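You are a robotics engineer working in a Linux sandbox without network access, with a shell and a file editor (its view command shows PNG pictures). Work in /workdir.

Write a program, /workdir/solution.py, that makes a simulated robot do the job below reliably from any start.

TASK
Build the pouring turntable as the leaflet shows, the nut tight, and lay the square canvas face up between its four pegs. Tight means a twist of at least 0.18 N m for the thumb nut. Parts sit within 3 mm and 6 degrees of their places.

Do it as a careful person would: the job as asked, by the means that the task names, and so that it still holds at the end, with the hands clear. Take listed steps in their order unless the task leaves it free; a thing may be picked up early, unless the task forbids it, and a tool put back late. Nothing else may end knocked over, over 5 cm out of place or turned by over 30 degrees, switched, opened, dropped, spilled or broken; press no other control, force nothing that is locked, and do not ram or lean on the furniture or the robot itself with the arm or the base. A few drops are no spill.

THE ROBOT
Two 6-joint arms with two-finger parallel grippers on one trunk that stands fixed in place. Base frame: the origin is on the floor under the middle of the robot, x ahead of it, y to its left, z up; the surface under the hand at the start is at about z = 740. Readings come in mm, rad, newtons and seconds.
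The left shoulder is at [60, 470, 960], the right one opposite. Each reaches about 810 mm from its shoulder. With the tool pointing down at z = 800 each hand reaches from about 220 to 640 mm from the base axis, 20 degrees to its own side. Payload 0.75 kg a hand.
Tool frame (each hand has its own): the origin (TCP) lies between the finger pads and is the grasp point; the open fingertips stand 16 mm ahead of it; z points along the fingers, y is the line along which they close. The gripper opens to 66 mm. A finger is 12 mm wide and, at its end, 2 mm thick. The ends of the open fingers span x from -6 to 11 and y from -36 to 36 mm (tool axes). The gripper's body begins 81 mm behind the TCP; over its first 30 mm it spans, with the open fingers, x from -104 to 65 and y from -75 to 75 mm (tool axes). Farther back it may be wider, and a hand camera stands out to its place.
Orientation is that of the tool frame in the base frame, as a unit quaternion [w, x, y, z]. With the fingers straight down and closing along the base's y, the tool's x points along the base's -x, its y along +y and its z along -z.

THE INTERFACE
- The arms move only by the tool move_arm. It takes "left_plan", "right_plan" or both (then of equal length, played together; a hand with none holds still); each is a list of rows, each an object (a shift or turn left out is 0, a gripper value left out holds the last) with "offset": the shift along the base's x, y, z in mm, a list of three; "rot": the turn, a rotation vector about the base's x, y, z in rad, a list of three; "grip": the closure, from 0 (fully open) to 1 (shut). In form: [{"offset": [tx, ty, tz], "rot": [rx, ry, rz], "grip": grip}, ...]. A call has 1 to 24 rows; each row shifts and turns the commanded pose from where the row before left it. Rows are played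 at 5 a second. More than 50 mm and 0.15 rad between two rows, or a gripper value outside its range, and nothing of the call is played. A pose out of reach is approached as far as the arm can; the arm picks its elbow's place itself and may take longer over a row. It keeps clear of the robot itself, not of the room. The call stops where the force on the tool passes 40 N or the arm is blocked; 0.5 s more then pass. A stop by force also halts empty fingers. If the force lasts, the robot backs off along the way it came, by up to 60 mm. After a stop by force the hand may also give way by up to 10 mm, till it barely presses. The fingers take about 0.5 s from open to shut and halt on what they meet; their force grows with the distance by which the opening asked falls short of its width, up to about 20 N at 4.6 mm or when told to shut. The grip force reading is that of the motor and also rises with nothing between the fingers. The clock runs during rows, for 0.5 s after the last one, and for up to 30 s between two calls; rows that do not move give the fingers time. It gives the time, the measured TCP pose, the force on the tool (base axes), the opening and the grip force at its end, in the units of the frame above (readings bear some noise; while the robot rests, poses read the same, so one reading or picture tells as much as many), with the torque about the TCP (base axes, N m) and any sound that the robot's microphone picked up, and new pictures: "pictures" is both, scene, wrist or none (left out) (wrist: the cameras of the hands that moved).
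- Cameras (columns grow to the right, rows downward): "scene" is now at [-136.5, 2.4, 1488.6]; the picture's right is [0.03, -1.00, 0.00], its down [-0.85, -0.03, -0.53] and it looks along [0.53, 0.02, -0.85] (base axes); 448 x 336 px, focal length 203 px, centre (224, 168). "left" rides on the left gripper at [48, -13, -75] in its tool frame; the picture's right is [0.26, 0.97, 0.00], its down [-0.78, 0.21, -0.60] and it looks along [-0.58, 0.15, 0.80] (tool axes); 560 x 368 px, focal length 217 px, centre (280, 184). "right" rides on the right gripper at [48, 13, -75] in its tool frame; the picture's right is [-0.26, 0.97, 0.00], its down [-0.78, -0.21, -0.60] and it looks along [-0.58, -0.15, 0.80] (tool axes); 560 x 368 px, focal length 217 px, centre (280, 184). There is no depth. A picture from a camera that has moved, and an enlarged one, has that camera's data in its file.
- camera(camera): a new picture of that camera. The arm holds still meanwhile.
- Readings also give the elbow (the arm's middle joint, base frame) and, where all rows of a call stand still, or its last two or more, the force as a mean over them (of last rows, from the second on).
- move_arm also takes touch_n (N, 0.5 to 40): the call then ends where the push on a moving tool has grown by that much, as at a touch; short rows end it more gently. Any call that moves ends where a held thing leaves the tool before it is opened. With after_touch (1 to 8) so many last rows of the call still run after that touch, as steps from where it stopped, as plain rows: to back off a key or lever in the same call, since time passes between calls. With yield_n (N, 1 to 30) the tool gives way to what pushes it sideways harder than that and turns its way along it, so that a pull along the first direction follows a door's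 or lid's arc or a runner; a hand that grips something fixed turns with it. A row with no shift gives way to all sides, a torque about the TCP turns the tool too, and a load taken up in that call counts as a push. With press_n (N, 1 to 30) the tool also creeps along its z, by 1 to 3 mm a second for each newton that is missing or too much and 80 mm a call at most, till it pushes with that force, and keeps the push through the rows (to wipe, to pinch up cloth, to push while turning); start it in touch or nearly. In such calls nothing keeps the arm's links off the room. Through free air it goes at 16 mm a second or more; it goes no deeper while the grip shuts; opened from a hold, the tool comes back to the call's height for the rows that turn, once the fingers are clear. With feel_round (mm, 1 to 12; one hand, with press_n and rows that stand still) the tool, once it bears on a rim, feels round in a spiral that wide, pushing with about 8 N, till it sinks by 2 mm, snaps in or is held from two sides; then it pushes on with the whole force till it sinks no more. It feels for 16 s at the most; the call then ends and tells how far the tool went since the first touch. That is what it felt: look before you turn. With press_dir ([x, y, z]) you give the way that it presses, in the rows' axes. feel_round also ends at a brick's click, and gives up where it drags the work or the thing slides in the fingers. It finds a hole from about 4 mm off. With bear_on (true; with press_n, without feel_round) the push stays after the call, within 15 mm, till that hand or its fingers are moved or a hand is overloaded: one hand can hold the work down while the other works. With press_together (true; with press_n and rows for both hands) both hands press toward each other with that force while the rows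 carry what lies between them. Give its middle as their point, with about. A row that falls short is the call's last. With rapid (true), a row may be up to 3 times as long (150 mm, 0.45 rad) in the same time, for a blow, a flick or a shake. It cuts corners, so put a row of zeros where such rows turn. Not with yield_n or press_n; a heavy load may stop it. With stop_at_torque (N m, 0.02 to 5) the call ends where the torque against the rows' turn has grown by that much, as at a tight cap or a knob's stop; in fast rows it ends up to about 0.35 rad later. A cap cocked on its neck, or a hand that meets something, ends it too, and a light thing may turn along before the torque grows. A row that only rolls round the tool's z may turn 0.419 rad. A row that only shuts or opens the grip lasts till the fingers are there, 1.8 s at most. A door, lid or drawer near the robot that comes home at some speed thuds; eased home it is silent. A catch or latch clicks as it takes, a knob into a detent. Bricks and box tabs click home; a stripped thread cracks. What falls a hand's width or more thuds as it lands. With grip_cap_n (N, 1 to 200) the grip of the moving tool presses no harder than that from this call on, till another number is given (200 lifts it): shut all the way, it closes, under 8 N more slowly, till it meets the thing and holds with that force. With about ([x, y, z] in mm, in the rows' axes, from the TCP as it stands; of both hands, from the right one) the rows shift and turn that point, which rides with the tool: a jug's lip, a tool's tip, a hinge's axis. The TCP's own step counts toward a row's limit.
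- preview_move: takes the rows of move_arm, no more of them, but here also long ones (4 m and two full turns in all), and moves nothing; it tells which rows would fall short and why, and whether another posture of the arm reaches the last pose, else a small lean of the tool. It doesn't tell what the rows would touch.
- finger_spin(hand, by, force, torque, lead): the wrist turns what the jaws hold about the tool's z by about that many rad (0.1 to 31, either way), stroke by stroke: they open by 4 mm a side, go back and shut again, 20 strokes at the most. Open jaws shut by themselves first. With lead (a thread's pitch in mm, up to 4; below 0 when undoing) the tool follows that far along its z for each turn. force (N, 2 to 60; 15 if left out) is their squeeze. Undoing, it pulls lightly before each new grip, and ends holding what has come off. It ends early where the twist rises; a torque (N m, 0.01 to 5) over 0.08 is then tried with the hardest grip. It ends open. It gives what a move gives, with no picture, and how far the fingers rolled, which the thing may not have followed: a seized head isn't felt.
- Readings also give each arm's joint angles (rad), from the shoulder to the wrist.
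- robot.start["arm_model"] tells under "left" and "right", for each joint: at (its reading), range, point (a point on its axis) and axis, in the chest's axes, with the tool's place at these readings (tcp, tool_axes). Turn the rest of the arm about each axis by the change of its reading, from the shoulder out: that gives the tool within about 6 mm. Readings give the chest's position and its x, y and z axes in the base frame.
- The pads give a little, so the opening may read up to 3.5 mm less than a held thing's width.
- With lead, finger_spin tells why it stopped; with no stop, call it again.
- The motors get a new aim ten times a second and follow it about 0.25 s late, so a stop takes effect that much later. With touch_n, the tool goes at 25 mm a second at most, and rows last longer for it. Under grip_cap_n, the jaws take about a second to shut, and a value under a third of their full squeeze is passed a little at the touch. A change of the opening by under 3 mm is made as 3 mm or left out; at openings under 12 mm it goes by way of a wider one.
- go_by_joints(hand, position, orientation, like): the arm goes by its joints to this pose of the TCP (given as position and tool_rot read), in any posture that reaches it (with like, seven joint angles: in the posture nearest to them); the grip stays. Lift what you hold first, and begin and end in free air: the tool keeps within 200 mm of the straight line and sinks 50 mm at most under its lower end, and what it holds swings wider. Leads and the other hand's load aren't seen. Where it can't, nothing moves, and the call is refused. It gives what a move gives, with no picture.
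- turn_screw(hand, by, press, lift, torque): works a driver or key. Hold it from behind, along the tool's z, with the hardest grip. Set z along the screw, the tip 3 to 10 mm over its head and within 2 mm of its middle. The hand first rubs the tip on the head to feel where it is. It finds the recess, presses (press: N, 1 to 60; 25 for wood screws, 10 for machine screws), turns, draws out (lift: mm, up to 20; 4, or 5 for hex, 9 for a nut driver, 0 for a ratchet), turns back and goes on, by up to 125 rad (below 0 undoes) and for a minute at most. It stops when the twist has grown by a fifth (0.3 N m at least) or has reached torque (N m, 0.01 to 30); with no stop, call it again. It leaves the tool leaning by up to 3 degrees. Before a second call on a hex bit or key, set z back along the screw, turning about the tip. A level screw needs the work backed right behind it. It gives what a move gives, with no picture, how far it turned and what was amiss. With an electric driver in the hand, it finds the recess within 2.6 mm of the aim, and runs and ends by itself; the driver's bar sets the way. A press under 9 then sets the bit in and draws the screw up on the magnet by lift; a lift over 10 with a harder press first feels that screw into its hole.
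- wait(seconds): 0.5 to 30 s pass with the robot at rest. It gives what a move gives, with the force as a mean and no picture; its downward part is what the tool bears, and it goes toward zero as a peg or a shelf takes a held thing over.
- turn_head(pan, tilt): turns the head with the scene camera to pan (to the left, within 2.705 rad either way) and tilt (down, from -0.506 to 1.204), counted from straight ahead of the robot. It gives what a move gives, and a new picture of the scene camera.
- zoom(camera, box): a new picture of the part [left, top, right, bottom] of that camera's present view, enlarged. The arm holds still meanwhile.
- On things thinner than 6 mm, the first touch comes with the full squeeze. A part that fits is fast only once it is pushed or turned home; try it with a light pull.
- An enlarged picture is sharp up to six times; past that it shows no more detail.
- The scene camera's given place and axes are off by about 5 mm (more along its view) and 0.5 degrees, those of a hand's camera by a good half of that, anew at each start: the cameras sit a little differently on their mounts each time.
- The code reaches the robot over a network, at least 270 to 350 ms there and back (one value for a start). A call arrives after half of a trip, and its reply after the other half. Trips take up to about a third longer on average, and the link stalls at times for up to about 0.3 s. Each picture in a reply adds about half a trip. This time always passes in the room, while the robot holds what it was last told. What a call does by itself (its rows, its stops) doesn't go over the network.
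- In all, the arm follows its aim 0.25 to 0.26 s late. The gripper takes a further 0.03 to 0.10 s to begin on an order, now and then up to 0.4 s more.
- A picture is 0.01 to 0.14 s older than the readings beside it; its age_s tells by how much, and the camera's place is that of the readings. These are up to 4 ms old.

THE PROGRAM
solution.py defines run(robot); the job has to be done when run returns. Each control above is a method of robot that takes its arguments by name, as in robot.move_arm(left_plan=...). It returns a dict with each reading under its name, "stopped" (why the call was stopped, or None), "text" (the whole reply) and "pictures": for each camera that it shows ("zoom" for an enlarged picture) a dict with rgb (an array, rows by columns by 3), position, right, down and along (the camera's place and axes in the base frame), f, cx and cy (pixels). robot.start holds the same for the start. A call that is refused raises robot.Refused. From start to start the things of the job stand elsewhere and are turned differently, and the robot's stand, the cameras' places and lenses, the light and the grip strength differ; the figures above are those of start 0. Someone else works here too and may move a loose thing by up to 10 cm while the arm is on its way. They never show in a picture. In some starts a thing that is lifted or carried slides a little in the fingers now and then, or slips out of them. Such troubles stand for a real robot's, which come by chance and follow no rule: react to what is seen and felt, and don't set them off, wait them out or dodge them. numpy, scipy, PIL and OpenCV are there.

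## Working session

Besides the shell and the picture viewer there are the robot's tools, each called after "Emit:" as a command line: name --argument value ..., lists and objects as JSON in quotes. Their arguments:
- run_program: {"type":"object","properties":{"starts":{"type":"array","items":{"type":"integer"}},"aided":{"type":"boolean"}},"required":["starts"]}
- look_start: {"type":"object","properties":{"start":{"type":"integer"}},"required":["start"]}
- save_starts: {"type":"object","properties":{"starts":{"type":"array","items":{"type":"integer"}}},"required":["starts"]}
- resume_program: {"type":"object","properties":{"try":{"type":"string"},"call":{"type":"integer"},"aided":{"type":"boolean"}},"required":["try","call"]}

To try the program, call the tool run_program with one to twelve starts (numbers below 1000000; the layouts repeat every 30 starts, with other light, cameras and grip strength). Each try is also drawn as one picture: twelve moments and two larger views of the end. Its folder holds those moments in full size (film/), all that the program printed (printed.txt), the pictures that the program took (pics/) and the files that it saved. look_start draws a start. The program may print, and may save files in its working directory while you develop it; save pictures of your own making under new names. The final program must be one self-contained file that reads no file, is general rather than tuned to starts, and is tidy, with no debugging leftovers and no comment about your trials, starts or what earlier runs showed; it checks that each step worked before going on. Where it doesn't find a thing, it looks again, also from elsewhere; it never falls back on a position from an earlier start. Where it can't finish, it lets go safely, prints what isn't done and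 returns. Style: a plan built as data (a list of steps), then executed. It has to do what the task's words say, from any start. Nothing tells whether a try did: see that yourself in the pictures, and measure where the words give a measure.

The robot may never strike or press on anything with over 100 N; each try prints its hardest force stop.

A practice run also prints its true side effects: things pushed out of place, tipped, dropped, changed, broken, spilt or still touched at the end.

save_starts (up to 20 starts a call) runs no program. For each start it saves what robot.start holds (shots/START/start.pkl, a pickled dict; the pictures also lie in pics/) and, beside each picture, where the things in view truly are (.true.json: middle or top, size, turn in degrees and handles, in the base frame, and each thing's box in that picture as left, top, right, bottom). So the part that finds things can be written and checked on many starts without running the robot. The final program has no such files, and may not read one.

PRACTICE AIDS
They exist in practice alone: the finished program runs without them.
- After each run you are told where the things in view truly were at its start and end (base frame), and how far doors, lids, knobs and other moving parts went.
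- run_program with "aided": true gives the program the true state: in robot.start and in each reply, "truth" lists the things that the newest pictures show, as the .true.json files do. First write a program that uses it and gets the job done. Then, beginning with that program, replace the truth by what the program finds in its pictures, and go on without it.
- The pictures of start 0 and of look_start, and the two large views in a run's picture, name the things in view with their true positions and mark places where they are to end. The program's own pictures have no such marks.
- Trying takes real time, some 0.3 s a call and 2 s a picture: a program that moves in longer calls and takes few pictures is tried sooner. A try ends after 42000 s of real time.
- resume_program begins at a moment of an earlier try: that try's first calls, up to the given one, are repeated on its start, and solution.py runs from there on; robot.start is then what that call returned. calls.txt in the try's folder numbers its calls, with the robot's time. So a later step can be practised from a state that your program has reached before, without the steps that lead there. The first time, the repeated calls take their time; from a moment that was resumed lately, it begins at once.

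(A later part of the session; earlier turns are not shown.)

```bash
cd /workdir && cat src/70_bench.py
```

```text
# ---------------------------------------------------------------- the bench

# The things in the order in which they are sought, each with what it is laid out on, and how high.
STOCK = [("canvas", None, 40), ("foot", None, 0), ("leaflet", None, 0), ("blue arm", None, 0), ("pink arm", None, 0),
         ("peg block", None, 0), ("washer board", None, 0), ("hub", None, 0), ("bearing", None, 0),
         *[("peg", "peg block", 4)] * 4, ("nut", "washer board", 8), ("washer", "washer board", 16)]
ARMS = ("blue arm", "pink arm")
TOPPLERS = ("hub", "peg")
SMALL_PARTS = ("hub", "bearing", "peg", "nut", "washer")
LANDINGS = ("washer board", "peg block", "foot", "pink arm", "blue arm", "canvas")      # what those may fall on

# Where the left hand looks from, mirrored for the right: x, y, yaw, lean.
LOOKOUTS = [(330, 300, -1.1, 0.0), (300, 200, 0.0, 0.55), (340, 200, 0.9, -0.2), (300, 20, 0.0, 0.55),
            (300, 380, 0.0, 0.55), (450, 300, 1.57, 0.3), (450, 150, 1.57, 0.3), (450, 150, -1.57, 0.3)]


def tool_pose(point, yaw=0.0, lean=0.0):
    """The tool with its pads at a point, turned by yaw and leaning about its closing axis."""
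    return pose(t=point) @ turn_z(yaw) @ turn_y(math.pi + lean) @ pose(t=-PAD)


def shows_notch(name, T):
    """Whether a cross arm at this pose has its notch up."""
    return (name == "blue arm") == (tilt(T) < math.pi / 2)


def footprint(thing, T):
    return apply(T, shape_points(thing.shape))


class Room:
    """The things as obstacles, where they are now."""

    def __init__(self, world, skip=(), also=()):
        self.things = [(thing, thing.pose, inverse(thing.pose)) for thing in world.things
                       if thing.known and not thing.makes_way and thing not in skip or thing in also]

    def distances(self, points, within=60.0):
        """From each point to the nearest thing, up to within."""
        least = np.full(len(points), within)
        for thing, T, back in self.things:
            near = ((points - T[:3, 3]) ** 2).sum(1) < (math.hypot(thing.shape.radius, thing.shape.height) + within) ** 2
            if near.any():
                local = apply(back, points[near])
                least[near] = np.min([least[near]] + [solid.distance(local) for solid in thing.shape.solids], 0)
        return least

    def clearance(self, hand, q, cloud):
        """The room that a hand has to spare at these joint angles."""
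        points, margins = cloud
        true = apply(hand.true_pose(q), points)
        spare = np.min([self.distances(true, 40.0), true[:, 2] - TABLE, true[:, 1] - WALL], 0) - margins
        as_read = apply(hand.kinematics.tool(q), points) - (0, 0, TABLE)
        return min(spare.min(), SHAPES["deck"].solids[0].distance(as_read).min() - 3)


class Bench:
    """Keeps track of all that stands on the table, and moves the hands among it."""

    def __init__(self, robot):
        self.robot, self.world = robot, World()
        self.left, self.right = self.hands = [Hand(self.world, robot, side) for side in SIDES]
        head = Frame(self.world, None, np.eye(4), np.zeros(6))
        self.scene = Camera(self.world, robot, "scene", head, np.eye(4), [4, 4, 7, 0.009, 0.009, 0.009])
        self.stock = {Thing(self.world, name, SHAPES[name]): laid_out for name, *laid_out in STOCK}
        self.deck, self.stand, self.rib, self.stud = (Thing(self.world, name, SHAPES[name])
                                                      for name in ("deck", "stand", "rib", "stud"))
        self.world.put(self.deck, None, shift(z=TABLE), np.zeros(6))
        self.calibrated = False
        self.front = None       # how far ahead the table begins
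        self.leads = []         # names and poses of what may be a missing thing
        self.decoys = []        # those at which a close look showed none
        self.suspects = set()   # the things that may have fallen, since a hand was at them or they look amiss
        self.canvas_way = None  # the tool's poses when it had lifted the canvas, and when it gripped it
        self.doubted = {}       # whether a thing that went astray has yet to be seen plainly

    def __getitem__(self, name):
        return self.all(name)[0]

    def all(self, name):
        return [thing for thing in self.stock if thing.name == name]

    def free_hands(self):
        return [hand for hand in self.hands if hand.gripper.makes_way]

    def empty_hands(self):
        return [hand for hand in self.free_hands() if not hand.held]

    def other(self, hand):
        return self.left if hand is self.right else self.right

    def occupant(self, name, seat):
        return next((thing for thing in self.all(name)
                     if thing.parent is seat.base and apart(thing.local, seat.place) < 10), None)

    def in_block(self, peg):
        return abs(peg.pose[2, 3] - TABLE - 4) < 2.5 and tilt(peg.pose) < 0.1

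    def forget(self, thing):
        thing.parent, thing.known = None, False

    def lose(self, thing):
        """Forgets where a thing is, and notes the place under it as the first one to search."""
        self.leads.append((thing.name, shift(z=min(0, TABLE + 60 - thing.pose[2, 3])) @ thing.pose))
        self.forget(thing)

    def is_on_rib(self, T):
        return self.rib.known and np.linalg.norm(T[:3, 3] - apply(self.rib.pose, (0, 0, 8))) < 7

    def is_on_turntable(self, thing):
        return thing.pose[2, 3] > TABLE + 55 and apart(thing.pose, self["foot"].pose) < 115

    def way_out(self, thing, T):
        """The way to lift a thing from this pose, for each mm of height: aslant if the canvas hangs over it."""
        canvas, points = self["canvas"], footprint(thing, T)
        if not canvas.known or T[2, 3] > canvas.pose[2, 3] - 10:
            return UP
        outward = (T[:3, 3] - canvas.pose[:3, 3]) * (1, 1, 0) / max(apart(T, canvas.pose), 1)
        for way in UP + np.outer((0, 0.8, 1.2, 1.6), outward):
            lifted = np.vstack([points + height * way for height in range(10, 50, 5)])
            if canvas.shape.solids[0].distance(apply(inverse(canvas.pose), lifted)).min() > 6:
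                break
        return way

    def misleads(self, name, T):
        return sum(name == other and apart(T, place) < 20 for other, place in self.decoys)

    def missing(self):
        return [thing for thing in self.stock if not thing.known and thing.name != "leaflet"]

    # ------------------------------------------------------------ seeing

    def look(self, hand, *wanted, close_up=False):
        """Takes a picture with a hand's camera; tells how the things fit it."""
        part = None
        if close_up:
            points = np.vstack([footprint(thing, thing.pose) for thing in wanted])
            part = hand.camera.frame_points(points, 30)
        self.view = hand.camera.shoot(part)
        self.world.fit(self.view, hand.gripper)
        return self.study(self.view, wanted)

    def study(self, view, wanted=()):
        """Fits the known things to a picture, the wanted ones last and with more care."""
        eye = view.camera.pose[:3, 3]
        size = {thing: view.focal * min(thing.shape.radius, 50) / np.linalg.norm(thing.pose[:3, 3] - eye)
                for thing in self.stock if thing.known and thing.name != "leaflet"}
        for thing in size:
            if thing.parent is None:
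                self.world.loosen(thing, [0.1, 0.1, 0, 0, 0, 0.001 * bool(thing.shape.period)])
        self.world.align(view, [thing for thing in size if size[thing] > 5])
        others = sorted((thing for thing in size if size[thing] > 9 and thing not in wanted), key=size.get, reverse=True)
        matches = {thing: self.world.fit(view, thing) for thing in others}
        if self["hub"].parent is self["foot"] and view.camera is not self.scene:
            self.world.put(self.stud, self["hub"], np.eye(4), np.zeros(6))
            self.world.loosen(self["hub"], [0.1, 0.1, 0, 0.002, 0.002, 0])
            matches[self.stud] = self.world.fit(view, self.stud)
            self.forget(self.stud)
        return matches | {thing: self.fit_with_care(view, thing) for thing in wanted}

    def fit_with_care(self, view, thing):
        """Fits a thing, and takes it to have moved a little if it then fits clearly better."""
        plain = self.world.fit(view, thing, commit=False)
        if plain.seen > 0.2 and (plain.score < 0.62 or not plain):
            before = self.world.covariance.copy()
            if any(thing is hand.held for hand in self.hands):
                self.world.loosen(thing, [3, 0.3, 3, 0.02, 0.15, 0.03], inverse(thing.local) @ pose(t=PAD))
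            elif thing.parent is None:
                self.world.loosen(thing, [5, 5, 0.5, 0.003, 0.003, 0.1 * bool(thing.shape.period)])
            elif thing.name in (*ARMS, "peg", "canvas"):
                self.let_spin(0.15)
            loose = self.world.fit(view, thing, commit=False)
            if not loose or loose.score < max(0.5, plain.score + 0.08 * bool(plain)):
                self.world.covariance = before
        return self.world.fit(view, thing)

    def let_spin(self, angle):
        """Allows for the turntable having turned by about this much."""
        if self["blue arm"].parent is self["hub"]:
            self.world.loosen(self["blue arm"], [0, 0, 0, 0, 0, angle])

    def level_turntable(self):
        """Takes the turntable, which tips a little under a hand, to stand level again, turned as it is."""
        for thing in (self[name] for name in ("hub", *ARMS) if self[name].root is self["foot"]):
            self.world.put(thing, thing.parent, shift(z=thing.local[2, 3]) @ turn_z(heading(thing.local)),
                           [0.2, 0.2, 0.15, 0.003, 0.003, 0.006 * bool(thing.shape.period)])
        self.let_spin(0.04)

    def place_at(self, thing, T, level):
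        """Takes a thing to be near a pose; level is whether it stands flat there."""
        spread = [0.4, 0.003, 0.003, 0.08 * bool(thing.shape.period)] if level else [1.5, 0.1, 0.1, 0.2]
        middle = pose(t=apply(T, (0, 0, thing.shape.height / 2)))
        self.world.put(thing, None, T, [25, 25, *spread], inverse(T) @ middle)

    def landings(self, thing):
        """What a thing may be on, likeliest first, each with the height at which it is then."""
        name, level = self.stock[thing]
        places = [(self[name] if name else None, TABLE + level), (None, TABLE)]
        if thing.name in SMALL_PARTS:
            places += [(self[other], apply(self[other].pose, (0, 0, SHAPES[other].face[2] - 5 * (other == "foot")))[2])
                       for other in LANDINGS if other == name or thing in self.suspects]
        return [(support, z) for support, z in dict.fromkeys(places) if support is None or support.known]

    def guesses(self, view, thing, support, z, former):
        """Poses in which a picture may show a thing at this height, each with whether it lies flat."""
        shape, thing.known = thing.shape, False
        places = self.world.candidates(view, thing, z, support)
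        places += [T for T in former if shape.colour in METALS and abs(T[2, 3] - z) < 2 and tilt(T) < 0.1]
        guesses = [(T, support is not self["foot"]) for T in places]
        yaws = np.arange(0, 6.2, shape.period or math.pi / 6)
        may_lie = thing.name in TOPPLERS or thing in self.suspects
        for angle in shape.rests if may_lie and abs(z - TABLE - 4) > 1 else ():
            rest = lying(shape, angle)
            rise = apply(rest, (0, 0, shape.middle))[2] - (shape.middle if shape.period else shape.face[2])
            guesses += [(shift(z=-rise) @ T @ turn_z(yaw) @ rest, angle == math.pi)
                        for T in self.world.candidates(view, thing, z + rise, support)[:2]
                        if view.is_near(T) or thing.name in TOPPLERS for yaw in yaws]
        middle = lambda T: apply(inverse(support.pose) @ T, (0, 0, shape.height / 2))[:2]
        return [(T, level) for T, level in guesses if support is None or support.shape.covers(*middle(T), 5)]

    def discover(self, views, thing, former=()):
        """Seeks a thing all over these pictures and at its former poses, and takes the pose that fits best."""
        wide = 6.5 if thing.name == "hub" else 3        # its colour merges with its shadow
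        keyed = bool(thing.shape.period)
        searches = {True: [wide, wide, 0, 0, 0, 0.04 * keyed],
                    False: [2.5, 2.5, 2.5, 0.1, 0.1 - 0.06 * keyed, 0.04 * keyed]}
        half = min(thing.shape.face[:2]) / 2
        core = lattice((-half, half, 3), (-half, half, 3), [max(4, thing.shape.middle)] * 2 + [1])
        most, best, leads = 0.4, None, []
        for support, z in self.landings(thing):
            bearers = [self["hub"], self["washer"]] if z > TABLE + 60 else []
            room = Room(self.world, [support, self.rib, self.stand, self.deck, *bearers]
                        + [other for other in self.stock if other.root is thing])
            is_free = lambda T, overlap: thing.name == "leaflet" or (
                room.distances(footprint(thing, T)).min() > -overlap and room.distances(apply(T, core)).min() > -2.5)
            for view in views if most <= 0.55 else ():
                for T, level in self.guesses(view, thing, support, z, former):
                    if not is_free(T, 10):
                        continue
                    self.place_at(thing, T, level)
                    match = self.world.fit(view, thing, searches[level], commit=False)
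                    merit = match.score - 0.1 if thing.name == "leaflet" else match.score * math.sqrt(match.seen)
                    merit -= (0.04 if keyed else 0.12) * (not level)
                    merit -= 0.2 * (not view.is_near(T)) * self.misleads(thing.name, T)
                    if match and thing.name in ARMS:
                        evidence = self.world.notch_evidence(view, thing, match.pose)
                        evidence *= 1 if shows_notch(thing.name, T) else -1
                        merit += 0.6 * min(0, evidence - 0.2 * (tilt(T) > 1))
                    HYPO.append((thing.name, merit, bool(match), level, z, match.pose))
                    leads.append((merit, T))
                    if match and merit > most and is_free(match.pose, 5):
                        most, best = merit, (view, T, level)
        thing.known = False
        if best:
            seen_in, T, level = best
            dlog('  merit', round(most, 2), 'tilt', round(math.degrees(tilt(T))))
            self.place_at(thing, T, level)
            whole = self.world.fit(seen_in, thing, searches[level]).seen > 0.7
            plain = whole and seen_in.is_near(T)
            for view in views:
                if view is not seen_in:
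                    self.world.fit(view, thing)
            self.add_support(thing)
            self.doubted[thing] = most < 0.6 or (not plain if self.calibrated else keyed and not whole)
            if plain:
                self.decoys = [(name, place) for name, place in self.decoys if name != thing.name or apart(place, T) > 20]
        elif leads:
            self.leads.append((thing.name, max(leads, key=lambda lead: lead[0])[1]))

    def examine(self, thing):
        """Finds out from close by on what a thing is, and whether it stands or how it lies."""
        T = thing.pose
        self.suspects.add(thing)
        try:
            for _ in range(4):
                hand = self.watch([thing], 125 + 0.5 * thing.shape.radius, self.empty_hands())
                if not self.stop_rolling(hand, thing):
                    break
                T = thing.pose
        finally:
            self.forget(thing)
        part = hand.camera.frame_points(footprint(thing, T), 45)
        self.look(hand)
        self.discover([self.view, hand.camera.shoot(part)], thing, [T])
        if not thing.known or apart(thing.pose, T) > 20:
            self.decoys.append((thing.name, T))

    def find_rolling(self, hand, near):
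        """Where a peg near this pose is that keeps on moving, and its step from picture to picture; else None."""
        spots, was_moving = hand.camera.shoot().yellow_spots(near), False
        for _ in range(4):
            self.robot.wait(seconds=0.5)
            earlier, spots = spots, hand.camera.shoot().yellow_spots(near)
            steps = [min((spot - other for other in earlier), key=np.linalg.norm, default=spot) for spot in spots]
            moving = [(spot, step) for spot, step in zip(spots, steps) if 2 < np.linalg.norm(step) < 30]
            dlog('   spots', np.array(spots).round().tolist(), moving)
            if moving and was_moving:
                return max(moving, key=lambda one: np.linalg.norm(one[1]))
            if all(np.linalg.norm(step) <= 2 for step in steps):
                break
            was_moving = bool(moving)
        return None

    def stop_rolling(self, hand, peg):
        """If a peg has fallen over and rolls away, sets the fingertips in its path; tells whether it did."""
        rolling = peg.name == "peg" and not hand.held and self.find_rolling(hand, peg.pose)
        if not rolling:
            return False
        (spot, step), room, cloud = rolling, Room(self.world, [peg]), hand.cloud(0)
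        reach, facing = 22 * step / np.linalg.norm(step), heading(hand.tool.pose @ turn_y(math.pi))
        self.place_at(peg, shift(*spot, TABLE), True)
        for count, lean, yaw in itertools.product((6, 5, 4), (0.2, -0.2, 0.5, -0.5), (0, 0.8, -0.8, 1.6, -1.6)):
            stop = np.clip(spot + reach + count * step, (self.front, -548), (790, 548))
            T = tool_pose((*stop, TABLE + 10), facing + yaw, lean)
            if strain(hand, room, cloud, T) < BARELY:
                dlog('   block', stop, count, lean, yaw)
                self.travel(hand, shift(z=35) @ T, 0)
                hand.go(T, speed=20)
                self.robot.wait(seconds=8)      # till the peg has come to rest against them
                self.place_at(peg, shift(*(stop - reach), TABLE), True)
                hand.rise(45)
                return True
        return False

    def follow_leads(self):
        """Takes a close look at each place that may hold a missing thing."""
        while self.leads:
            name, T = self.leads.pop(0)
            thing = next((thing for thing in self.missing() if thing.name == name), None)
            if thing and self.misleads(name, T) < 2:
                dlog('  lead', name, T[:3, 3].round())
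                self.place_at(thing, T, True)
                count = len(self.decoys)
                with contextlib.suppress(Trouble):
                    self.examine(thing)
                if not thing.known and len(self.decoys) == count:
                    self.decoys.append((name, T))

    def find_turntable(self, views):
        """Finds by its cross arms where the turntable stands, and how far it has turned."""
        foot, blue, search = self["foot"], self["blue arm"], [3, 3, 0, 0, 0, 0.04]
        arms = [self[name] for name in ARMS if self[name].root is foot]
        before, covariance = self.world.snapshot(), self.world.covariance.copy()
        self.world.loosen(foot, [8, 8, 0, 0, 0, 0])
        self.let_spin(0.1)
        most, best = 0.4, None
        for view, arm in itertools.product(views, arms):
            for T in self.world.candidates(view, arm, arm.pose[2, 3], foot):
                blue.local = blue.local @ turn_z(wrap(heading(T) - heading(arm.pose), math.pi))
                foot.local = shift(*(T[:2, 3] - arm.pose[:2, 3])) @ foot.local
                matches = [self.world.fit(view, one, search, commit=False) for one in arms]
                merit = min(bool(match) * match.score * math.sqrt(match.seen) for match in matches)
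                if merit > most:
                    most, best = merit, (view, self.world.snapshot())
                self.world.restore(before)
        dlog('  turntable', round(most, 2), bool(best))
        if best is None:
            self.world.covariance = covariance
            return
        self.world.restore(best[1])
        for arm in arms:
            self.world.fit(best[0], arm, search)

    def add_support(self, thing):
        """Notes the stand under the canvas and the rib under the washer, which are hard to see."""
        x, y, z = thing.pose[:3, 3]
        if thing.name == "canvas" and z > TABLE + 30 and not self.stand.known:
            yaw = math.pi / 2 + wrap(heading(thing.pose), math.pi / 2)
            self.world.put(self.stand, None, shift(x, y, TABLE) @ turn_z(yaw), np.zeros(6))
        if thing.name == "washer" and abs(z - TABLE - 16) < 3 and not self.rib.known:
            self.world.put(self.rib, None, shift(x, y, z - 8) @ turn_z(heading(self["washer board"].pose)), np.zeros(6))

    def review(self, views):
        """Gives up the places of the things that these pictures do not bear out."""
        matches = [pair for view in views for pair in self.study(view).items()]
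        amiss = {thing for thing, match in matches if match.seen > (0.3 if thing.name in ("foot", *ARMS) else 0.7)}
        amiss -= {thing for thing, match in matches if match and match.score > 0.47}
        if self["blue arm"].parent is self["hub"] and amiss & {self["foot"], self["blue arm"]}:
            self.find_turntable(views)
            amiss.discard(self["foot"])
        for thing in self.stock:
            if thing in amiss and thing.parent is None:
                self.lose(thing)

    def survey(self):
        """Looks over the whole table, with the hands' cameras too while something is missing."""
        for hand in self.hands:
            self.park(hand)
        picture = self.robot.turn_head(pan=0, tilt=1.0)["pictures"]["scene"]
        self.scene.note(camera_pose(picture))
        parts = [self.scene.frame_points([(x, y + aside, TABLE) for x in (210, 720) for aside in (-170, 170)], 0)
                 for y in (300, 0, -300)]
        views = [self.scene.shoot(part) for part in parts]
        self.review(views)
        for thing in self.stock:
            if not thing.known:
                self.discover(views, thing)
        if not self.calibrated:
            for hand, (lookout, gap) in itertools.product(self.hands, zip(LOOKOUTS, (66, 35, 15))):
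                self.look_out(hand, *lookout, gap)
            self.front, self.calibrated = self.scene.view_of(picture).table_front(), True
            dlog('  front', self.front)
        self.follow_leads()
        for hand, lookout in itertools.product(self.empty_hands(), LOOKOUTS[1:]):
            if self.missing():
                self.look_out(hand, *lookout, hand.OPEN)
                self.follow_leads()
        for hand in self.hands:
            self.park(hand)

    def look_out(self, hand, x, y, yaw, lean, gap):
        T = tool_pose((x, y * hand.sign, 920), yaw * hand.sign, lean)
        if hand.joints_for(T) is not None:
            self.make_way(hand)
            self.travel(hand, T, gap)
            self.look(hand)
            for thing in self.missing():
                self.discover([self.view], thing)

    def watch(self, things, distance, hands):
        """Brings the best of these hands to where its camera sees the things."""
        hand, where = plan_view(self, hands, things, distance)
        self.make_way(hand)
        self.travel(hand, where, hand.OPEN)
        return hand

    # ------------------------------------------------------------ moving

    def travel(self, hand, goal, gap=None):
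        """Takes a hand to a pose through free air, no higher and no farther round than is needed."""
        here, start, end = hand.tool.pose, hand.arm.q, hand.joints_for(goal)
        if end is None:
            raise Trouble(f"the {hand.side} hand does not reach there")
        room = Room(self.world, [hand.held], [self.other(hand).gripper])
        cloud = hand.cloud(max(hand.arm.gap, gap or 0), hand.held)
        enough = min(12, *(room.clearance(hand, q, cloud) - 1 for q in (start, end)))
        best, most = None, min(enough, 0) - 2
        for (out, back), rise in itertools.product(((0, 0), (0, 90), (90, 0)), (0, 25, 50, 80, 120, 170)):
            ends = here @ shift(z=-out), goal @ shift(z=-back)
            top = max(T[2, 3] for T in ends) + rise
            up, over = (shift(z=top - T[2, 3]) @ T for T in ends)
            stops = [q for q in map(hand.joints_toward, [ends[0]] * bool(out) + [up, over] + [ends[1]] * bool(back))
                     if q is not None]
            way = [q for a, b in itertools.pairwise([start, *stops, end])
                   for q in np.linspace(a, b, 2 + int(np.abs(b - a).max() / 0.04))[1:]]
            spare = min(room.clearance(hand, q, cloud) for q in way)
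            if spare > most:
                best, most = stops, spare
            if most >= enough:
                break
        if best is None:
            raise Trouble(f"no free way for the {hand.side} hand")
        hand.follow([q for q in best for _ in range(2)] + [end], gap=gap)

    def make_way(self, hand):
        if self.other(hand).gripper.makes_way:
            self.park(self.other(hand))

    def park(self, hand):
        """Takes a hand out of the way; with the canvas, which is kept level, back to where it lifted it."""
        goal = self.canvas_way[0] if hand.held is self["canvas"] else tool_pose((330, 450 * hand.sign, 970))
        if np.linalg.norm(hand.tool.pose[:3, 3] - goal[:3, 3]) > 50:
            self.travel(hand, goal)
```

```bash
cd /workdir && cat src/80_plans.py; cat src/20_arm.py
```

```text
# ---------------------------------------------------------------- choosing grasps and places

@dataclass
class Grip:
    """How a kind of thing is held from above."""
    width: float
    tips: float             # how far the fingertips stay above its underside
    along: tuple = (0,)     # how far the pads may be from its middle

    @property
    def opening(self):
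        return self.width + 15


GRIPS = {"bearing": Grip(35, 2), "hub": Grip(48, 9), "blue arm": Grip(30, 1.5, (0, -27, 27)),
         "pink arm": Grip(30, 1.5, (-30, 30)), "washer": Grip(24, 0.5), "nut": Grip(27, 1),
         "peg": Grip(28, 14), "canvas": Grip(17, 0)}
UPRIGHT, LEANS = (0,), (0, 0.15, -0.15, 0.3, -0.3, 0.45, -0.45, 0.6, -0.6)
ALL_ROUND = [turn_z(a) for a in np.arange(24) * math.pi / 12]
QUARTER_TURNS, HALF_TURNS = ALL_ROUND[::6], ALL_ROUND[::12]
BRACE_GAP, CANVAS_LIFT = 54.0, 55.0
BARELY = 10.0       # the strain of a pose that will only just do, and is not planned for


@dataclass
class Seat:
    """Where a thing goes, with heights over that place."""
    base: Thing | None
    place: np.ndarray
    depth: float = 0.0      # where it begins to go in
    home: float = 2.0       # from where it would slide home by itself
    drop: float = 0.5       # where it is let go
    turns: list = field(default_factory=lambda: ALL_ROUND)
    push: float = 0.0       # the force that a tight fit takes
    give: np.ndarray = field(default_factory=pose)      # how the seat gives way under that push

    @property
    def pose(self):
        return self.place if self.base is None else self.base.pose @ self.place

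    def miss(self, thing):
        return apply(inverse(self.pose), thing.pose[:3, 3])

    def twist(self, thing):
        """How far a thing is turned from the nearest of the turns in which it belongs here."""
        return abs(wrap(heading(inverse(self.pose) @ thing.pose), 2 * math.pi / len(self.turns)))


@dataclass
class Move:
    """A way to take a thing to its seat."""
    cost: float
    hand: Hand
    thing: Thing
    hold: np.ndarray        # the tool in the thing's frame
    way: np.ndarray = field(default_factory=lambda: UP)     # by which the hand comes and goes


def holds(thing, leans, deeper=0.0):
    """The tool's poses on a thing, but for turns about its axis, each with what its lean costs."""
    grip = GRIPS[thing.name]
    for along, lean in itertools.product(grip.along, leans):
        height = grip.tips - deeper + 4 * math.cos(lean) + 5 * abs(math.sin(lean))
        yield 2 * abs(lean) + 0.15 * (abs(along) - abs(grip.along[0])), tool_pose((along, 0, height), 0, lean)


def lean_of(hold):
    return math.pi - tilt(hold)


def turns_on(thing, source):
    """The turns about a thing's axis with which the fingers can shut on it at the pose source."""
    if thing.shape.period:
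        return HALF_TURNS
    if math.sin(tilt(source)) > 0.4:
        return [turn_z(math.atan2(source[2, 1], source[2, 0])) @ turn for turn in HALF_TURNS]
    return ALL_ROUND


def strain(hand, room, cloud, T, heights=(1.5, 40), since=None, way=UP):
    """How hard it is for a hand to work between two heights on a way from this pose; infinite if it cannot.

    since is the posture that it comes from with a load, if that matters.
    """
    path = [hand.joints_for(pose(t=z * way) @ T) for z in np.linspace(*heights, 1 + math.ceil(np.ptp(heights) / 14))]
    if any(q is None for q in path):
        return math.inf
    low, margin, spare = path[0], min(map(hand.kinematics.margin, path)), math.inf
    for q in path:
        spare = min(spare, room.clearance(hand, q, cloud))
        if spare < -2:
            return math.inf
    swing = 0 if since is None else abs(low[3] - since[3])
    return (4 * max(0, 0.45 - margin) + 0.3 * max(0, 4 - spare) + 0.05 * abs(low[5]) + 1.5 * max(0, swing - 2)
            + 2 * min(hand.mishaps_near(T), 2) + BARELY * (spare < 0.5 or margin < 0.08))


def easiest(hand, room, cloud, base, turns, hold, **how):
    """The turn of a hold about a base that strains a hand least, after that strain."""
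    return min(((strain(hand, room, cloud, base @ turn @ hold, **how), turn) for turn in turns), key=lambda o: o[0])


def plan_put(hand, thing, hold, seat, since=None):
    """The turn in which a thing that is held thus goes into a seat most easily, after its strain."""
    return easiest(hand, Room(hand.world, [thing]), hand.cloud(GRIPS[thing.name].opening), seat.pose, seat.turns, hold,
                   heights=(seat.drop + 3, seat.depth + 30), since=since)


def turns_beside(thing, hold):
    """The turns with which the fingers can shut on a thing that the other hand has by this hold."""
    if thing.shape.period:
        return HALF_TURNS
    return [turn_z(math.atan2(hold[1, 1], hold[0, 1]) + aside) @ turn for turn in HALF_TURNS for aside in (0, 0.2, -0.2)]


def plan_move(bench, thing, source, seat, leans=LEANS, turns=None, limit=BARELY):
    """The easiest way to take a thing from the pose source to a seat; None if there is none."""
    room = Room(bench.world, [] if np.allclose(source, thing.pose) else [thing])
    best, way = Move(limit, None, None, None), bench.way_out(thing, source)
    for hand in bench.free_hands():
        cloud = hand.cloud(GRIPS[thing.name].opening)
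        for cost, hold in holds(thing, leans, 3.5 * bench.is_on_rib(source)):
            if cost < best.cost:
                taking, turn = easiest(hand, room, cloud, source, turns or turns_on(thing, source), hold, way=way)
                taking += 30 * max(0, lean_of(source @ turn @ hold) - 0.62)
                if cost + taking < best.cost:
                    cost += taking + plan_put(hand, thing, hold, seat)[0]
                    if cost < best.cost:
                        best = Move(cost, hand, thing, turn @ hold, way)
    return best if best.hand else None


def plan_meeting(bench, giver, thing, hold, seat, leans):
    """Where a hand holds a tipped part upright for the other one to take: the cost and the part's pose."""
    room, cloud = Room(bench.world, [thing]), giver.cloud(GRIPS[thing.name].opening)
    places = [shift(x, y, z) @ turn for x in (330, 420) for y in (-90, 0, 90) for z in (910, 960, 1010, 1060)
              for turn in ALL_ROUND[::2]]
    costs = [strain(giver, room, cloud, T @ hold, (-25, 25)) + (T[2, 3] - 910) / 100
             + max(0, (T @ hold)[1, 2] * giver.sign) * 5 for T in places]
    as_it_is, least, meeting = (giver.arm.q, giver.gripper.makes_way, giver.gripper.shape), 2 * BARELY, None
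    try:
        giver.gripper.makes_way, giver.gripper.shape = False, gripper_shape(GRIPS[thing.name].width - 2)
        for n in np.argsort(costs)[:12]:
            if costs[n] < BARELY <= least:
                giver.arm.q = giver.joints_for(places[n] @ hold)
                if move := plan_move(bench, thing, places[n], seat, leans, turns_beside(thing, hold), least - costs[n]):
                    least, meeting = costs[n] + move.cost, places[n]
    finally:
        giver.arm.q, giver.gripper.makes_way, giver.gripper.shape = as_it_is
    return least, meeting


def righting_moves(bench, thing, source):
    """The ways to grip a part that lies tipped at the pose source so that its top stays free, the easiest first."""
    room, moves = Room(bench.world, [] if np.allclose(source, thing.pose) else [thing]), []
    turns, way = turns_on(thing, source), bench.way_out(thing, source)
    for hand, slant, side in itertools.product(bench.hands, (0, 0.3, -0.3, 0.6, -0.6), (1, -1)):
        lean = tilt(source) + slant
        hold = tool_pose((22 * side * bool(thing.shape.period), 0, thing.shape.middle - (lean > 2.4)), 0, side * lean)
        cost, turn = easiest(hand, room, hand.cloud(GRIPS[thing.name].opening), source, turns, hold, way=way)
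        if 1.4 < lean < 2.9 and cost < BARELY and lean_of(source @ turn @ hold) < 0.7:
            moves.append(Move(cost + abs(slant) + 2 * abs(lean - 1.8), hand, thing, turn @ hold, way))
    return sorted(moves, key=lambda move: move.cost)


def plan_righting(bench, thing, seat, leans):
    """The way to lift a part that lies tipped, so that it can be passed to the other hand; None if there is none."""
    least, best = 2 * BARELY, None
    for move in righting_moves(bench, thing, thing.pose):
        if least >= BARELY:
            cost, _ = plan_meeting(bench, move.hand, thing, move.hold, seat, leans)
            least, best = (cost, move) if cost < least - 1 else (least, best)
    return best


def edge_hold(aside, yaw, roll, pitch=0.0, lift=0.0):
    """The tool on the canvas, with a finger on each face, pointing in from one side."""
    return shift(68, aside, 8.5 + lift) @ turn_z(yaw) @ turn_y(-math.pi / 2 - pitch) @ turn_z(roll)


def plan_canvas_move(bench, seat):
    """The way to take the canvas to its seat, and the tool's pose on it before the fingers shut.

    The hand points downward at first, since its body would otherwise meet the table.
    """
    canvas, room = bench["canvas"], Room(bench.world)
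    best, best_start = Move(math.inf, None, None, None), None
    for hand, aside, share, roll in itertools.product(bench.hands, (-58, -48, -38, 38, 48, 58), (1, 0.5, 0),
                                                      (-math.pi / 2, math.pi / 2)):
        yaw, cloud = share * math.atan2(aside, 68), hand.cloud(hand.OPEN)
        hold = edge_hold(aside, yaw, roll)
        if plan_put(hand, canvas, hold, seat)[0] >= best.cost:
            continue
        for turn in QUARTER_TURNS:
            lifted = hand.joints_for(shift(z=CANVAS_LIFT) @ canvas.pose @ turn @ hold)
            if lifted is None:
                continue
            putting = 0.6 * (1 - share) + abs(aside) / 100 + plan_put(hand, canvas, hold, seat, lifted)[0]
            for pitch in (0.05, 0.3, 0.4, 0.5) if putting < best.cost else ():
                start = turn @ edge_hold(aside, yaw, roll, pitch, min(45 * pitch, 20 - 20 * pitch))
                cost = (putting + 2 * pitch + strain(hand, room, cloud, canvas.pose @ start, (0, 0))
                        + strain(hand, room, cloud, backed_off(canvas.pose @ start), (0, 40)))
                if cost < best.cost:
                    best, best_start = Move(cost, hand, canvas, turn @ hold), start
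    if best_start is None:
        raise Trouble("the canvas cannot be brought to its place")
    return best, best_start


def plan_brace(bench, hand):
    """How a hand keeps the turntable still, clear of the other hand: the cost, the cross arm and the hold on it."""
    room, cloud, plans = Room(bench.world), hand.cloud(BRACE_GAP), [(math.inf, None, None)]
    over_foot = inverse(bench["foot"].pose)
    for name, turn, lean, yaw in itertools.product(ARMS, HALF_TURNS, (0.7, 0.8, 0.9, 1.0, 1.15), (0, 0.25, -0.25)):
        hold = turn @ tool_pose((88, 0, 6), yaw, lean)
        T = bench[name].pose @ hold
        spare = min(solid.distance(apply(over_foot @ T, cloud[0])).min() for solid in SHAPES["spinning hand"].solids)
        if spare > 8:
            plans.append((strain(hand, room, cloud, T) + abs(yaw) + 0.05 * max(0, 30 - spare), bench[name], hold))
    return min(plans, key=lambda plan: plan[0])


def plan_tightening(bench):
    """Shares out the work on the nut: the move of the hand that turns it, and the brace of the other."""
    nut, plans = bench["nut"], []
    (_, hold), = holds(nut, UPRIGHT)
    for hand in bench.hands:
        turning, turn = easiest(hand, Room(bench.world), hand.cloud(GRIPS["nut"].opening), nut.pose, ALL_ROUND, hold)
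        bracing, *brace = plan_brace(bench, bench.other(hand))
        plans.append((Move(turning + bracing, hand, nut, turn @ hold), brace))
    move, brace = min(plans, key=lambda plan: plan[0].cost)
    if math.isinf(move.cost):
        raise Trouble("the turntable cannot be held still")
    return move, brace


def plan_view(bench, hands, things, distance):
    """The hand, and its pose, whose camera sees these things best from that far."""
    middle = np.mean([apply(thing.pose, (0, 0, thing.shape.height)) for thing in things], 0)
    room, plans = Room(bench.world), []
    for hand, turn, lean in itertools.product(hands, ALL_ROUND[::2], (0, 0.3, -0.3, 0.6, -0.6)):
        T = turn @ turn_y(math.pi + lean) @ hand.camera.local
        T = pose(T[:3, :3], middle - distance * T[:3, :3] @ (0, -0.4, 0.92)) @ inverse(hand.camera.local)
        cost = strain(hand, room, hand.cloud(hand.OPEN), T, (-12, 12))
        if cost < BARELY:
            true_joints, hand.arm.q = hand.arm.q, hand.joints_for(T)
            seen = np.mean([bench.world.outline(hand.camera.wide, thing)[2] for thing in things])
            hand.arm.q = true_joints
            plans.append((cost + 0.5 * abs(lean) - 3 * seen, hand, T))
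    if not plans:
        raise Trouble(f"the {things[0].name} cannot be looked at")
    return min(plans, key=lambda plan: plan[0])[1:]


def free_seats(bench, thing, near):
    """Places on the bare table for a thing, the roomiest and nearest first."""
    room, turn = Room(bench.world, [thing]), turn_z(math.pi / 2 * bool(thing.shape.period))
    places = [shift(x, y, TABLE) @ turn for x in range(max(260, bench.front + 45), 540, 30) for y in range(-420, 421, 30)]
    spares = [min(*(room.distances(footprint(thing, shift(z=z) @ T)).min() for z in (0, 40)),
                  apart(T, bench["foot"].pose) - 110) for T in places]
    ranked = sorted((apart(T, near) - 5 * min(spare, 45), n) for n, (T, spare) in enumerate(zip(places, spares))
                    if spare > 15)
    return [Seat(None, places[n], drop=4 if thing.name == "washer" else 0.5, home=5 if thing.name == "washer" else 2,
                 turns=HALF_TURNS if thing.shape.period else ALL_ROUND) for _, n in ranked]


def awkwardness(bench, place):
    """How hard it would be to build on a foot that stands at this place."""
    left, right = (hand.reach_to(place) for hand in bench.hands)
    overhang = max(0, max(bench.front, 220) + 72 - place[0])
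    return 6 * max(0, right - 560) + 3 * max(0, left - 620) + 20 * max(0, min(left, right) - 565) + 0.3 * overhang ** 2


def plan_shove(bench):
    """How to slide the foot by its hub to a better place: the hand, its hold and the way; None to leave it."""
    foot, hub = bench["foot"], bench["hub"]
    room = Room(bench.world, [thing for thing in bench.stock if thing.root is foot])
    start, options = foot.pose[:3, 3], []
    pegs = [peg.pose for peg in bench.all("peg") if peg.parent is None]
    crowding = lambda place: 3 * max(0, 150 - min([apart(place, peg) for peg in pegs] + [150]))
    as_it_is = awkwardness(bench, start) + crowding(start)
    for x, y in itertools.product(range(290, 500, 10), range(-140, 121, 10)):
        way = np.array([x - start[0], y - start[1], 0])
        cost = 130 + 0.4 * np.linalg.norm(way) + awkwardness(bench, (x, y)) + crowding((x, y))
        if cost < as_it_is:
            spare = room.distances(np.linspace(start, start + way, 12) + (0, 0, 8), 130.0) - 70
            cost += 3 * max(0, 30 - spare[-1]) + 6 * max(0, min(15, spare[0]) - spare.min())
            if spare.min() > min(6, spare[0] - 1) and cost < as_it_is:
                options.append((cost, way))
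    for _, way in sorted(options, key=lambda option: option[0]):
        plans = []
        for hand, (cost, hold), side in itertools.product(bench.hands, holds(hub, LEANS), (-1, 1)):
            T = pose(t=hub.pose[:3, 3]) @ turn_z(math.atan2(way[1], way[0]) + side * math.pi / 2) @ hold
            cloud = hand.cloud(GRIPS["hub"].opening)
            cost += sum(strain(hand, room, cloud, pose(t=share * way) @ T) for share in (0, 0.5, 1))
            plans.append((cost, hand, inverse(hub.pose) @ T))
        cost, hand, hold = min(plans, key=lambda plan: plan[0])
        if cost < 6:
            return hand, hold, way
    return None


def plan_drag(bench, arm, seat):
    """How to draw a cross arm to a free place by a fingertip in its middle hole: hand, hold and way, or None."""
    room, corner = Room(bench.world, [arm]), np.array([-2.5, 0, 16])
    hole = apply(arm.pose, (0, 0, 7))
    hole[2] += 7 * (not shows_notch(arm.name, arm.pose))
    can_be_taken = lambda T: plan_move(bench, arm, T, seat) if tilt(T) < 1 else righting_moves(bench, arm, T)
    spare = lambda way: min(room.distances(footprint(arm, pose(t=share * way) @ arm.pose)).min() for share in (0.5, 1))
    ends = [x for x in hole[0] + (0, 30, -30, 60, -60, -90) if max(262, bench.front + 35) <= x < 520]
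    ends = (262, 272, 282, 295) if hole[0] < 262 else ends
    ways = [np.array([x - hole[0], y, 0]) for x in ends for y in (0, -25, 25, -50, 50, -75, 75, -100, -130)]
    best, plan = math.inf, None
    for way in (way for way in ways if way.any() and spare(way) > 2):
        pulling = np.linalg.norm(way) / 20 - 0.3 * min(spare(way), 22)
        short = way * (1 - 6 / np.linalg.norm(way))
        if pulling < best and not can_be_taken(pose(t=short) @ arm.pose):
            pulling += BARELY
        for hand, lean, yaw in itertools.product(bench.hands, (0.4, 0.5, 0.6, 0.3), (0, 0.3, -0.3, 0.6, -0.6, 1.2, -1.2)):
            cost = pulling + abs(yaw) + max(lean - 0.4, 10 * (0.4 - lean))
            if cost < best:
                T = pose(t=hole) @ turn_z(yaw) @ shift(1.2, 0, -2.5) @ turn_y(math.pi + lean) @ pose(t=-corner)
                cost += sum(strain(hand, room, hand.cloud(0), pose(t=share * way) @ T) for share in (0, 0.5, 1))
                if cost < best:
                    best, plan = cost, (hand, inverse(arm.pose) @ T, way)
    return plan


# ---------------------------------------------------------------- arms

class Kinematics:
    """One arm as the robot's own model has it."""

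    JOINTS = [0, 1, 3, 4, 5, 6]
    AXES = [2, 1, 1, 2, 1, 2]
    CRANK, UPPER, FOREARM, HAND = 59.55, 300.0, 299.9, 199.8

    def __init__(self, start, side):
        model = start["arm_model"][side]
        self.shoulder = np.array(model["point"][1]) + start["chest position"]
        self.signs = np.array([-1, 1, 1, -1, 1, -1]) if side == "left" else np.ones(6)
        self.low, self.high = np.array(model["range"])[self.JOINTS].T

    def frames(self, q):
        """The frame of each joint, and last that of the tool."""
        turret = pose(t=self.shoulder) @ turn_z(q[0])
        upper = turret @ turn_y(q[1])
        elbow = upper @ shift(self.CRANK, 0, self.UPPER) @ turn_y(q[2])
        forearm = elbow @ shift(z=self.FOREARM) @ turn_z(q[3])
        wrist = forearm @ turn_y(q[4])
        flange = wrist @ turn_z(q[5])
        return [turret, upper, elbow, forearm, wrist, flange, flange @ shift(z=self.HAND)]

    def tool(self, q):
        return self.frames(q)[-1]

    def jacobian(self, q, origin=(0, 0, 0)):
        frames = np.array(self.frames(q)[:6])
        axes = frames[np.arange(6), :3, self.AXES]
        return np.vstack([np.cross(frames[:, :3, 3] - origin, axes).T, axes.T])

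    def solve(self, T):
        """Joint angles for a tool pose, with the elbow up and the wrist not flipped; None if too far."""
        x, y, z = T[:3, 3] - self.HAND * T[:3, 2] - self.shoulder
        upper, crank = math.hypot(self.CRANK, self.UPPER), math.atan2(self.CRANK, self.UPPER)
        cosine = (x * x + y * y + z * z - upper ** 2 - self.FOREARM ** 2) / (2 * upper * self.FOREARM)
        if abs(cosine) > 1:
            return None
        bend = math.acos(cosine)
        q0, q2 = math.atan2(y, x), bend + crank
        q1 = (math.atan2(math.hypot(x, y), z) - crank
              - math.atan2(self.FOREARM * math.sin(bend), upper + self.FOREARM * cosine))
        M = (turn_z(q0) @ turn_y(q1 + q2)).T @ T
        return np.array([q0, q1, q2, math.atan2(M[1, 2], M[0, 2]), tilt(M), math.atan2(M[2, 1], -M[2, 0])])

    def margin(self, q):
        """How far the joints stay from their ends, and the elbow and the wrist from being straight."""
        return min((q - self.low).min(), (self.high - q).min(), q[2] - 0.4, q[4] - 0.2)

    def refine(self, q, T):
        """The coarse joint readings, sharpened by the tool's pose."""
        weights = np.array([20, 20, 20, 1500, 1500, 1500.0])
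        here = self.tool(q)
        J = self.jacobian(q, here[:3, 3]) * weights[:, None]
        return q + np.linalg.solve(J.T @ J + 1000.0 ** 2 * np.eye(6), J.T @ (step_between(here, T) * weights))


class Arm:
    """Drives one arm in its joints, allowing for how far each soft joint trails its command."""

    GIVE = np.array([6.3, 6.3, 6.3, 15, 15, 15]) * 1e-3                             # rad per N m
    BAND = np.array([[-3, -16, -7, 0, 0, 0], [3, 7, 4.5, 0, 0, 0]]) * 1e-3          # the lead that overcomes friction
    SAG, SAG_AT = 5.4, (0, 0, -126)     # the weight that the motors leave to the joints' springs, and where on the tool

    def __init__(self, robot, side):
        self.robot, self.side = robot, side
        self.kinematics = Kinematics(robot.start, side)
        self.read(robot.start)

    def read(self, reply):
        get = lambda name: reply[f"{self.side}_{name}"]
        joints = np.array(get("joint angles"))[Kinematics.JOINTS] * self.kinematics.signs
        self.q = self.kinematics.refine(joints, pose(from_quaternion(get("tool_rot")), get("position")))
        self.gap = get("finger_gap")
        self.force, self.torque = np.array(get("force")), np.array(get("torque"))
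        wrist = self.kinematics.frames(self.q)[4][:3, 3]
        self.lead = -self.GIVE * (self.kinematics.jacobian(self.q, wrist).T @ np.r_[self.force / 1000, self.torque])

    @property
    def twist(self):
        """The torque with which the last joint turns the tool clockwise, with that joint's friction."""
        return -self.torque @ self.kinematics.tool(self.q)[:3, 2]

    def lead_for(self, q, force, at):
        """The lead with which the arm pushes with this force at a point of the tool."""
        J = self.kinematics.jacobian(q, apply(self.kinematics.tool(q), at))
        return self.GIVE * (np.asarray(force) / 1000 @ J[:3])

    def command(self, q):
        """The pose to command for these joint angles."""
        return self.kinematics.tool(q + self.lead_for(q, (0, 0, self.SAG), self.SAG_AT))

    def rows(self, path, speed):
        """Rows through the joint angles in path, each of speed mm at most."""
        rows = []
        for a, b in itertools.pairwise(path):
            count, excess = 0, max(np.abs(b - a).max() / 0.1, 1)
            while excess >= 1:
                count = math.ceil(max(count, 1) * excess)
                steps = np.array([step_between(*pair)
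                                  for pair in itertools.pairwise(map(self.command, np.linspace(a, b, count + 1)))])
                excess = (np.linalg.norm(steps.reshape(-1, 2, 3), axis=2) / (speed, 0.12)).max() - 0.15
            rows += [{"offset": step[:3].tolist(), "rot": step[3:].tolist()} for step in steps]
        return rows

    def play(self, rows, **options):
        """Plays rows; gives the reason if they were stopped."""
        for first in range(0, len(rows), 24):
            reply = self.robot.move_arm(**{f"{self.side}_plan": rows[first:first + 24]}, **options)
            self.read(reply)
            if reply["stopped"]:
                return reply["stopped"]
        return None

    def drive(self, path, speed=35.0, **options):
        """Goes through the joint angles in path."""
        before, lead = self.q, np.clip(self.lead, *self.BAND)
        aims = [before + self.lead]
        for q in path:
            lead = np.where(np.abs(q - before) > 0.0015, np.where(q < before, *self.BAND), lead)
            aims.append(q + lead)
            before = q
        return self.play(self.rows(aims, speed), **options)

    def relax(self):
        """Takes the commanded pose back till the arm pushes on nothing. A hard push reads less than it is."""
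        for n in range(8):
            self.play(self.rows([self.q + 0.65 * self.lead, self.q], 15.0))
            if np.abs(self.lead[:3]).max() < (0.006 if n < 2 else 0.012):
                break
```

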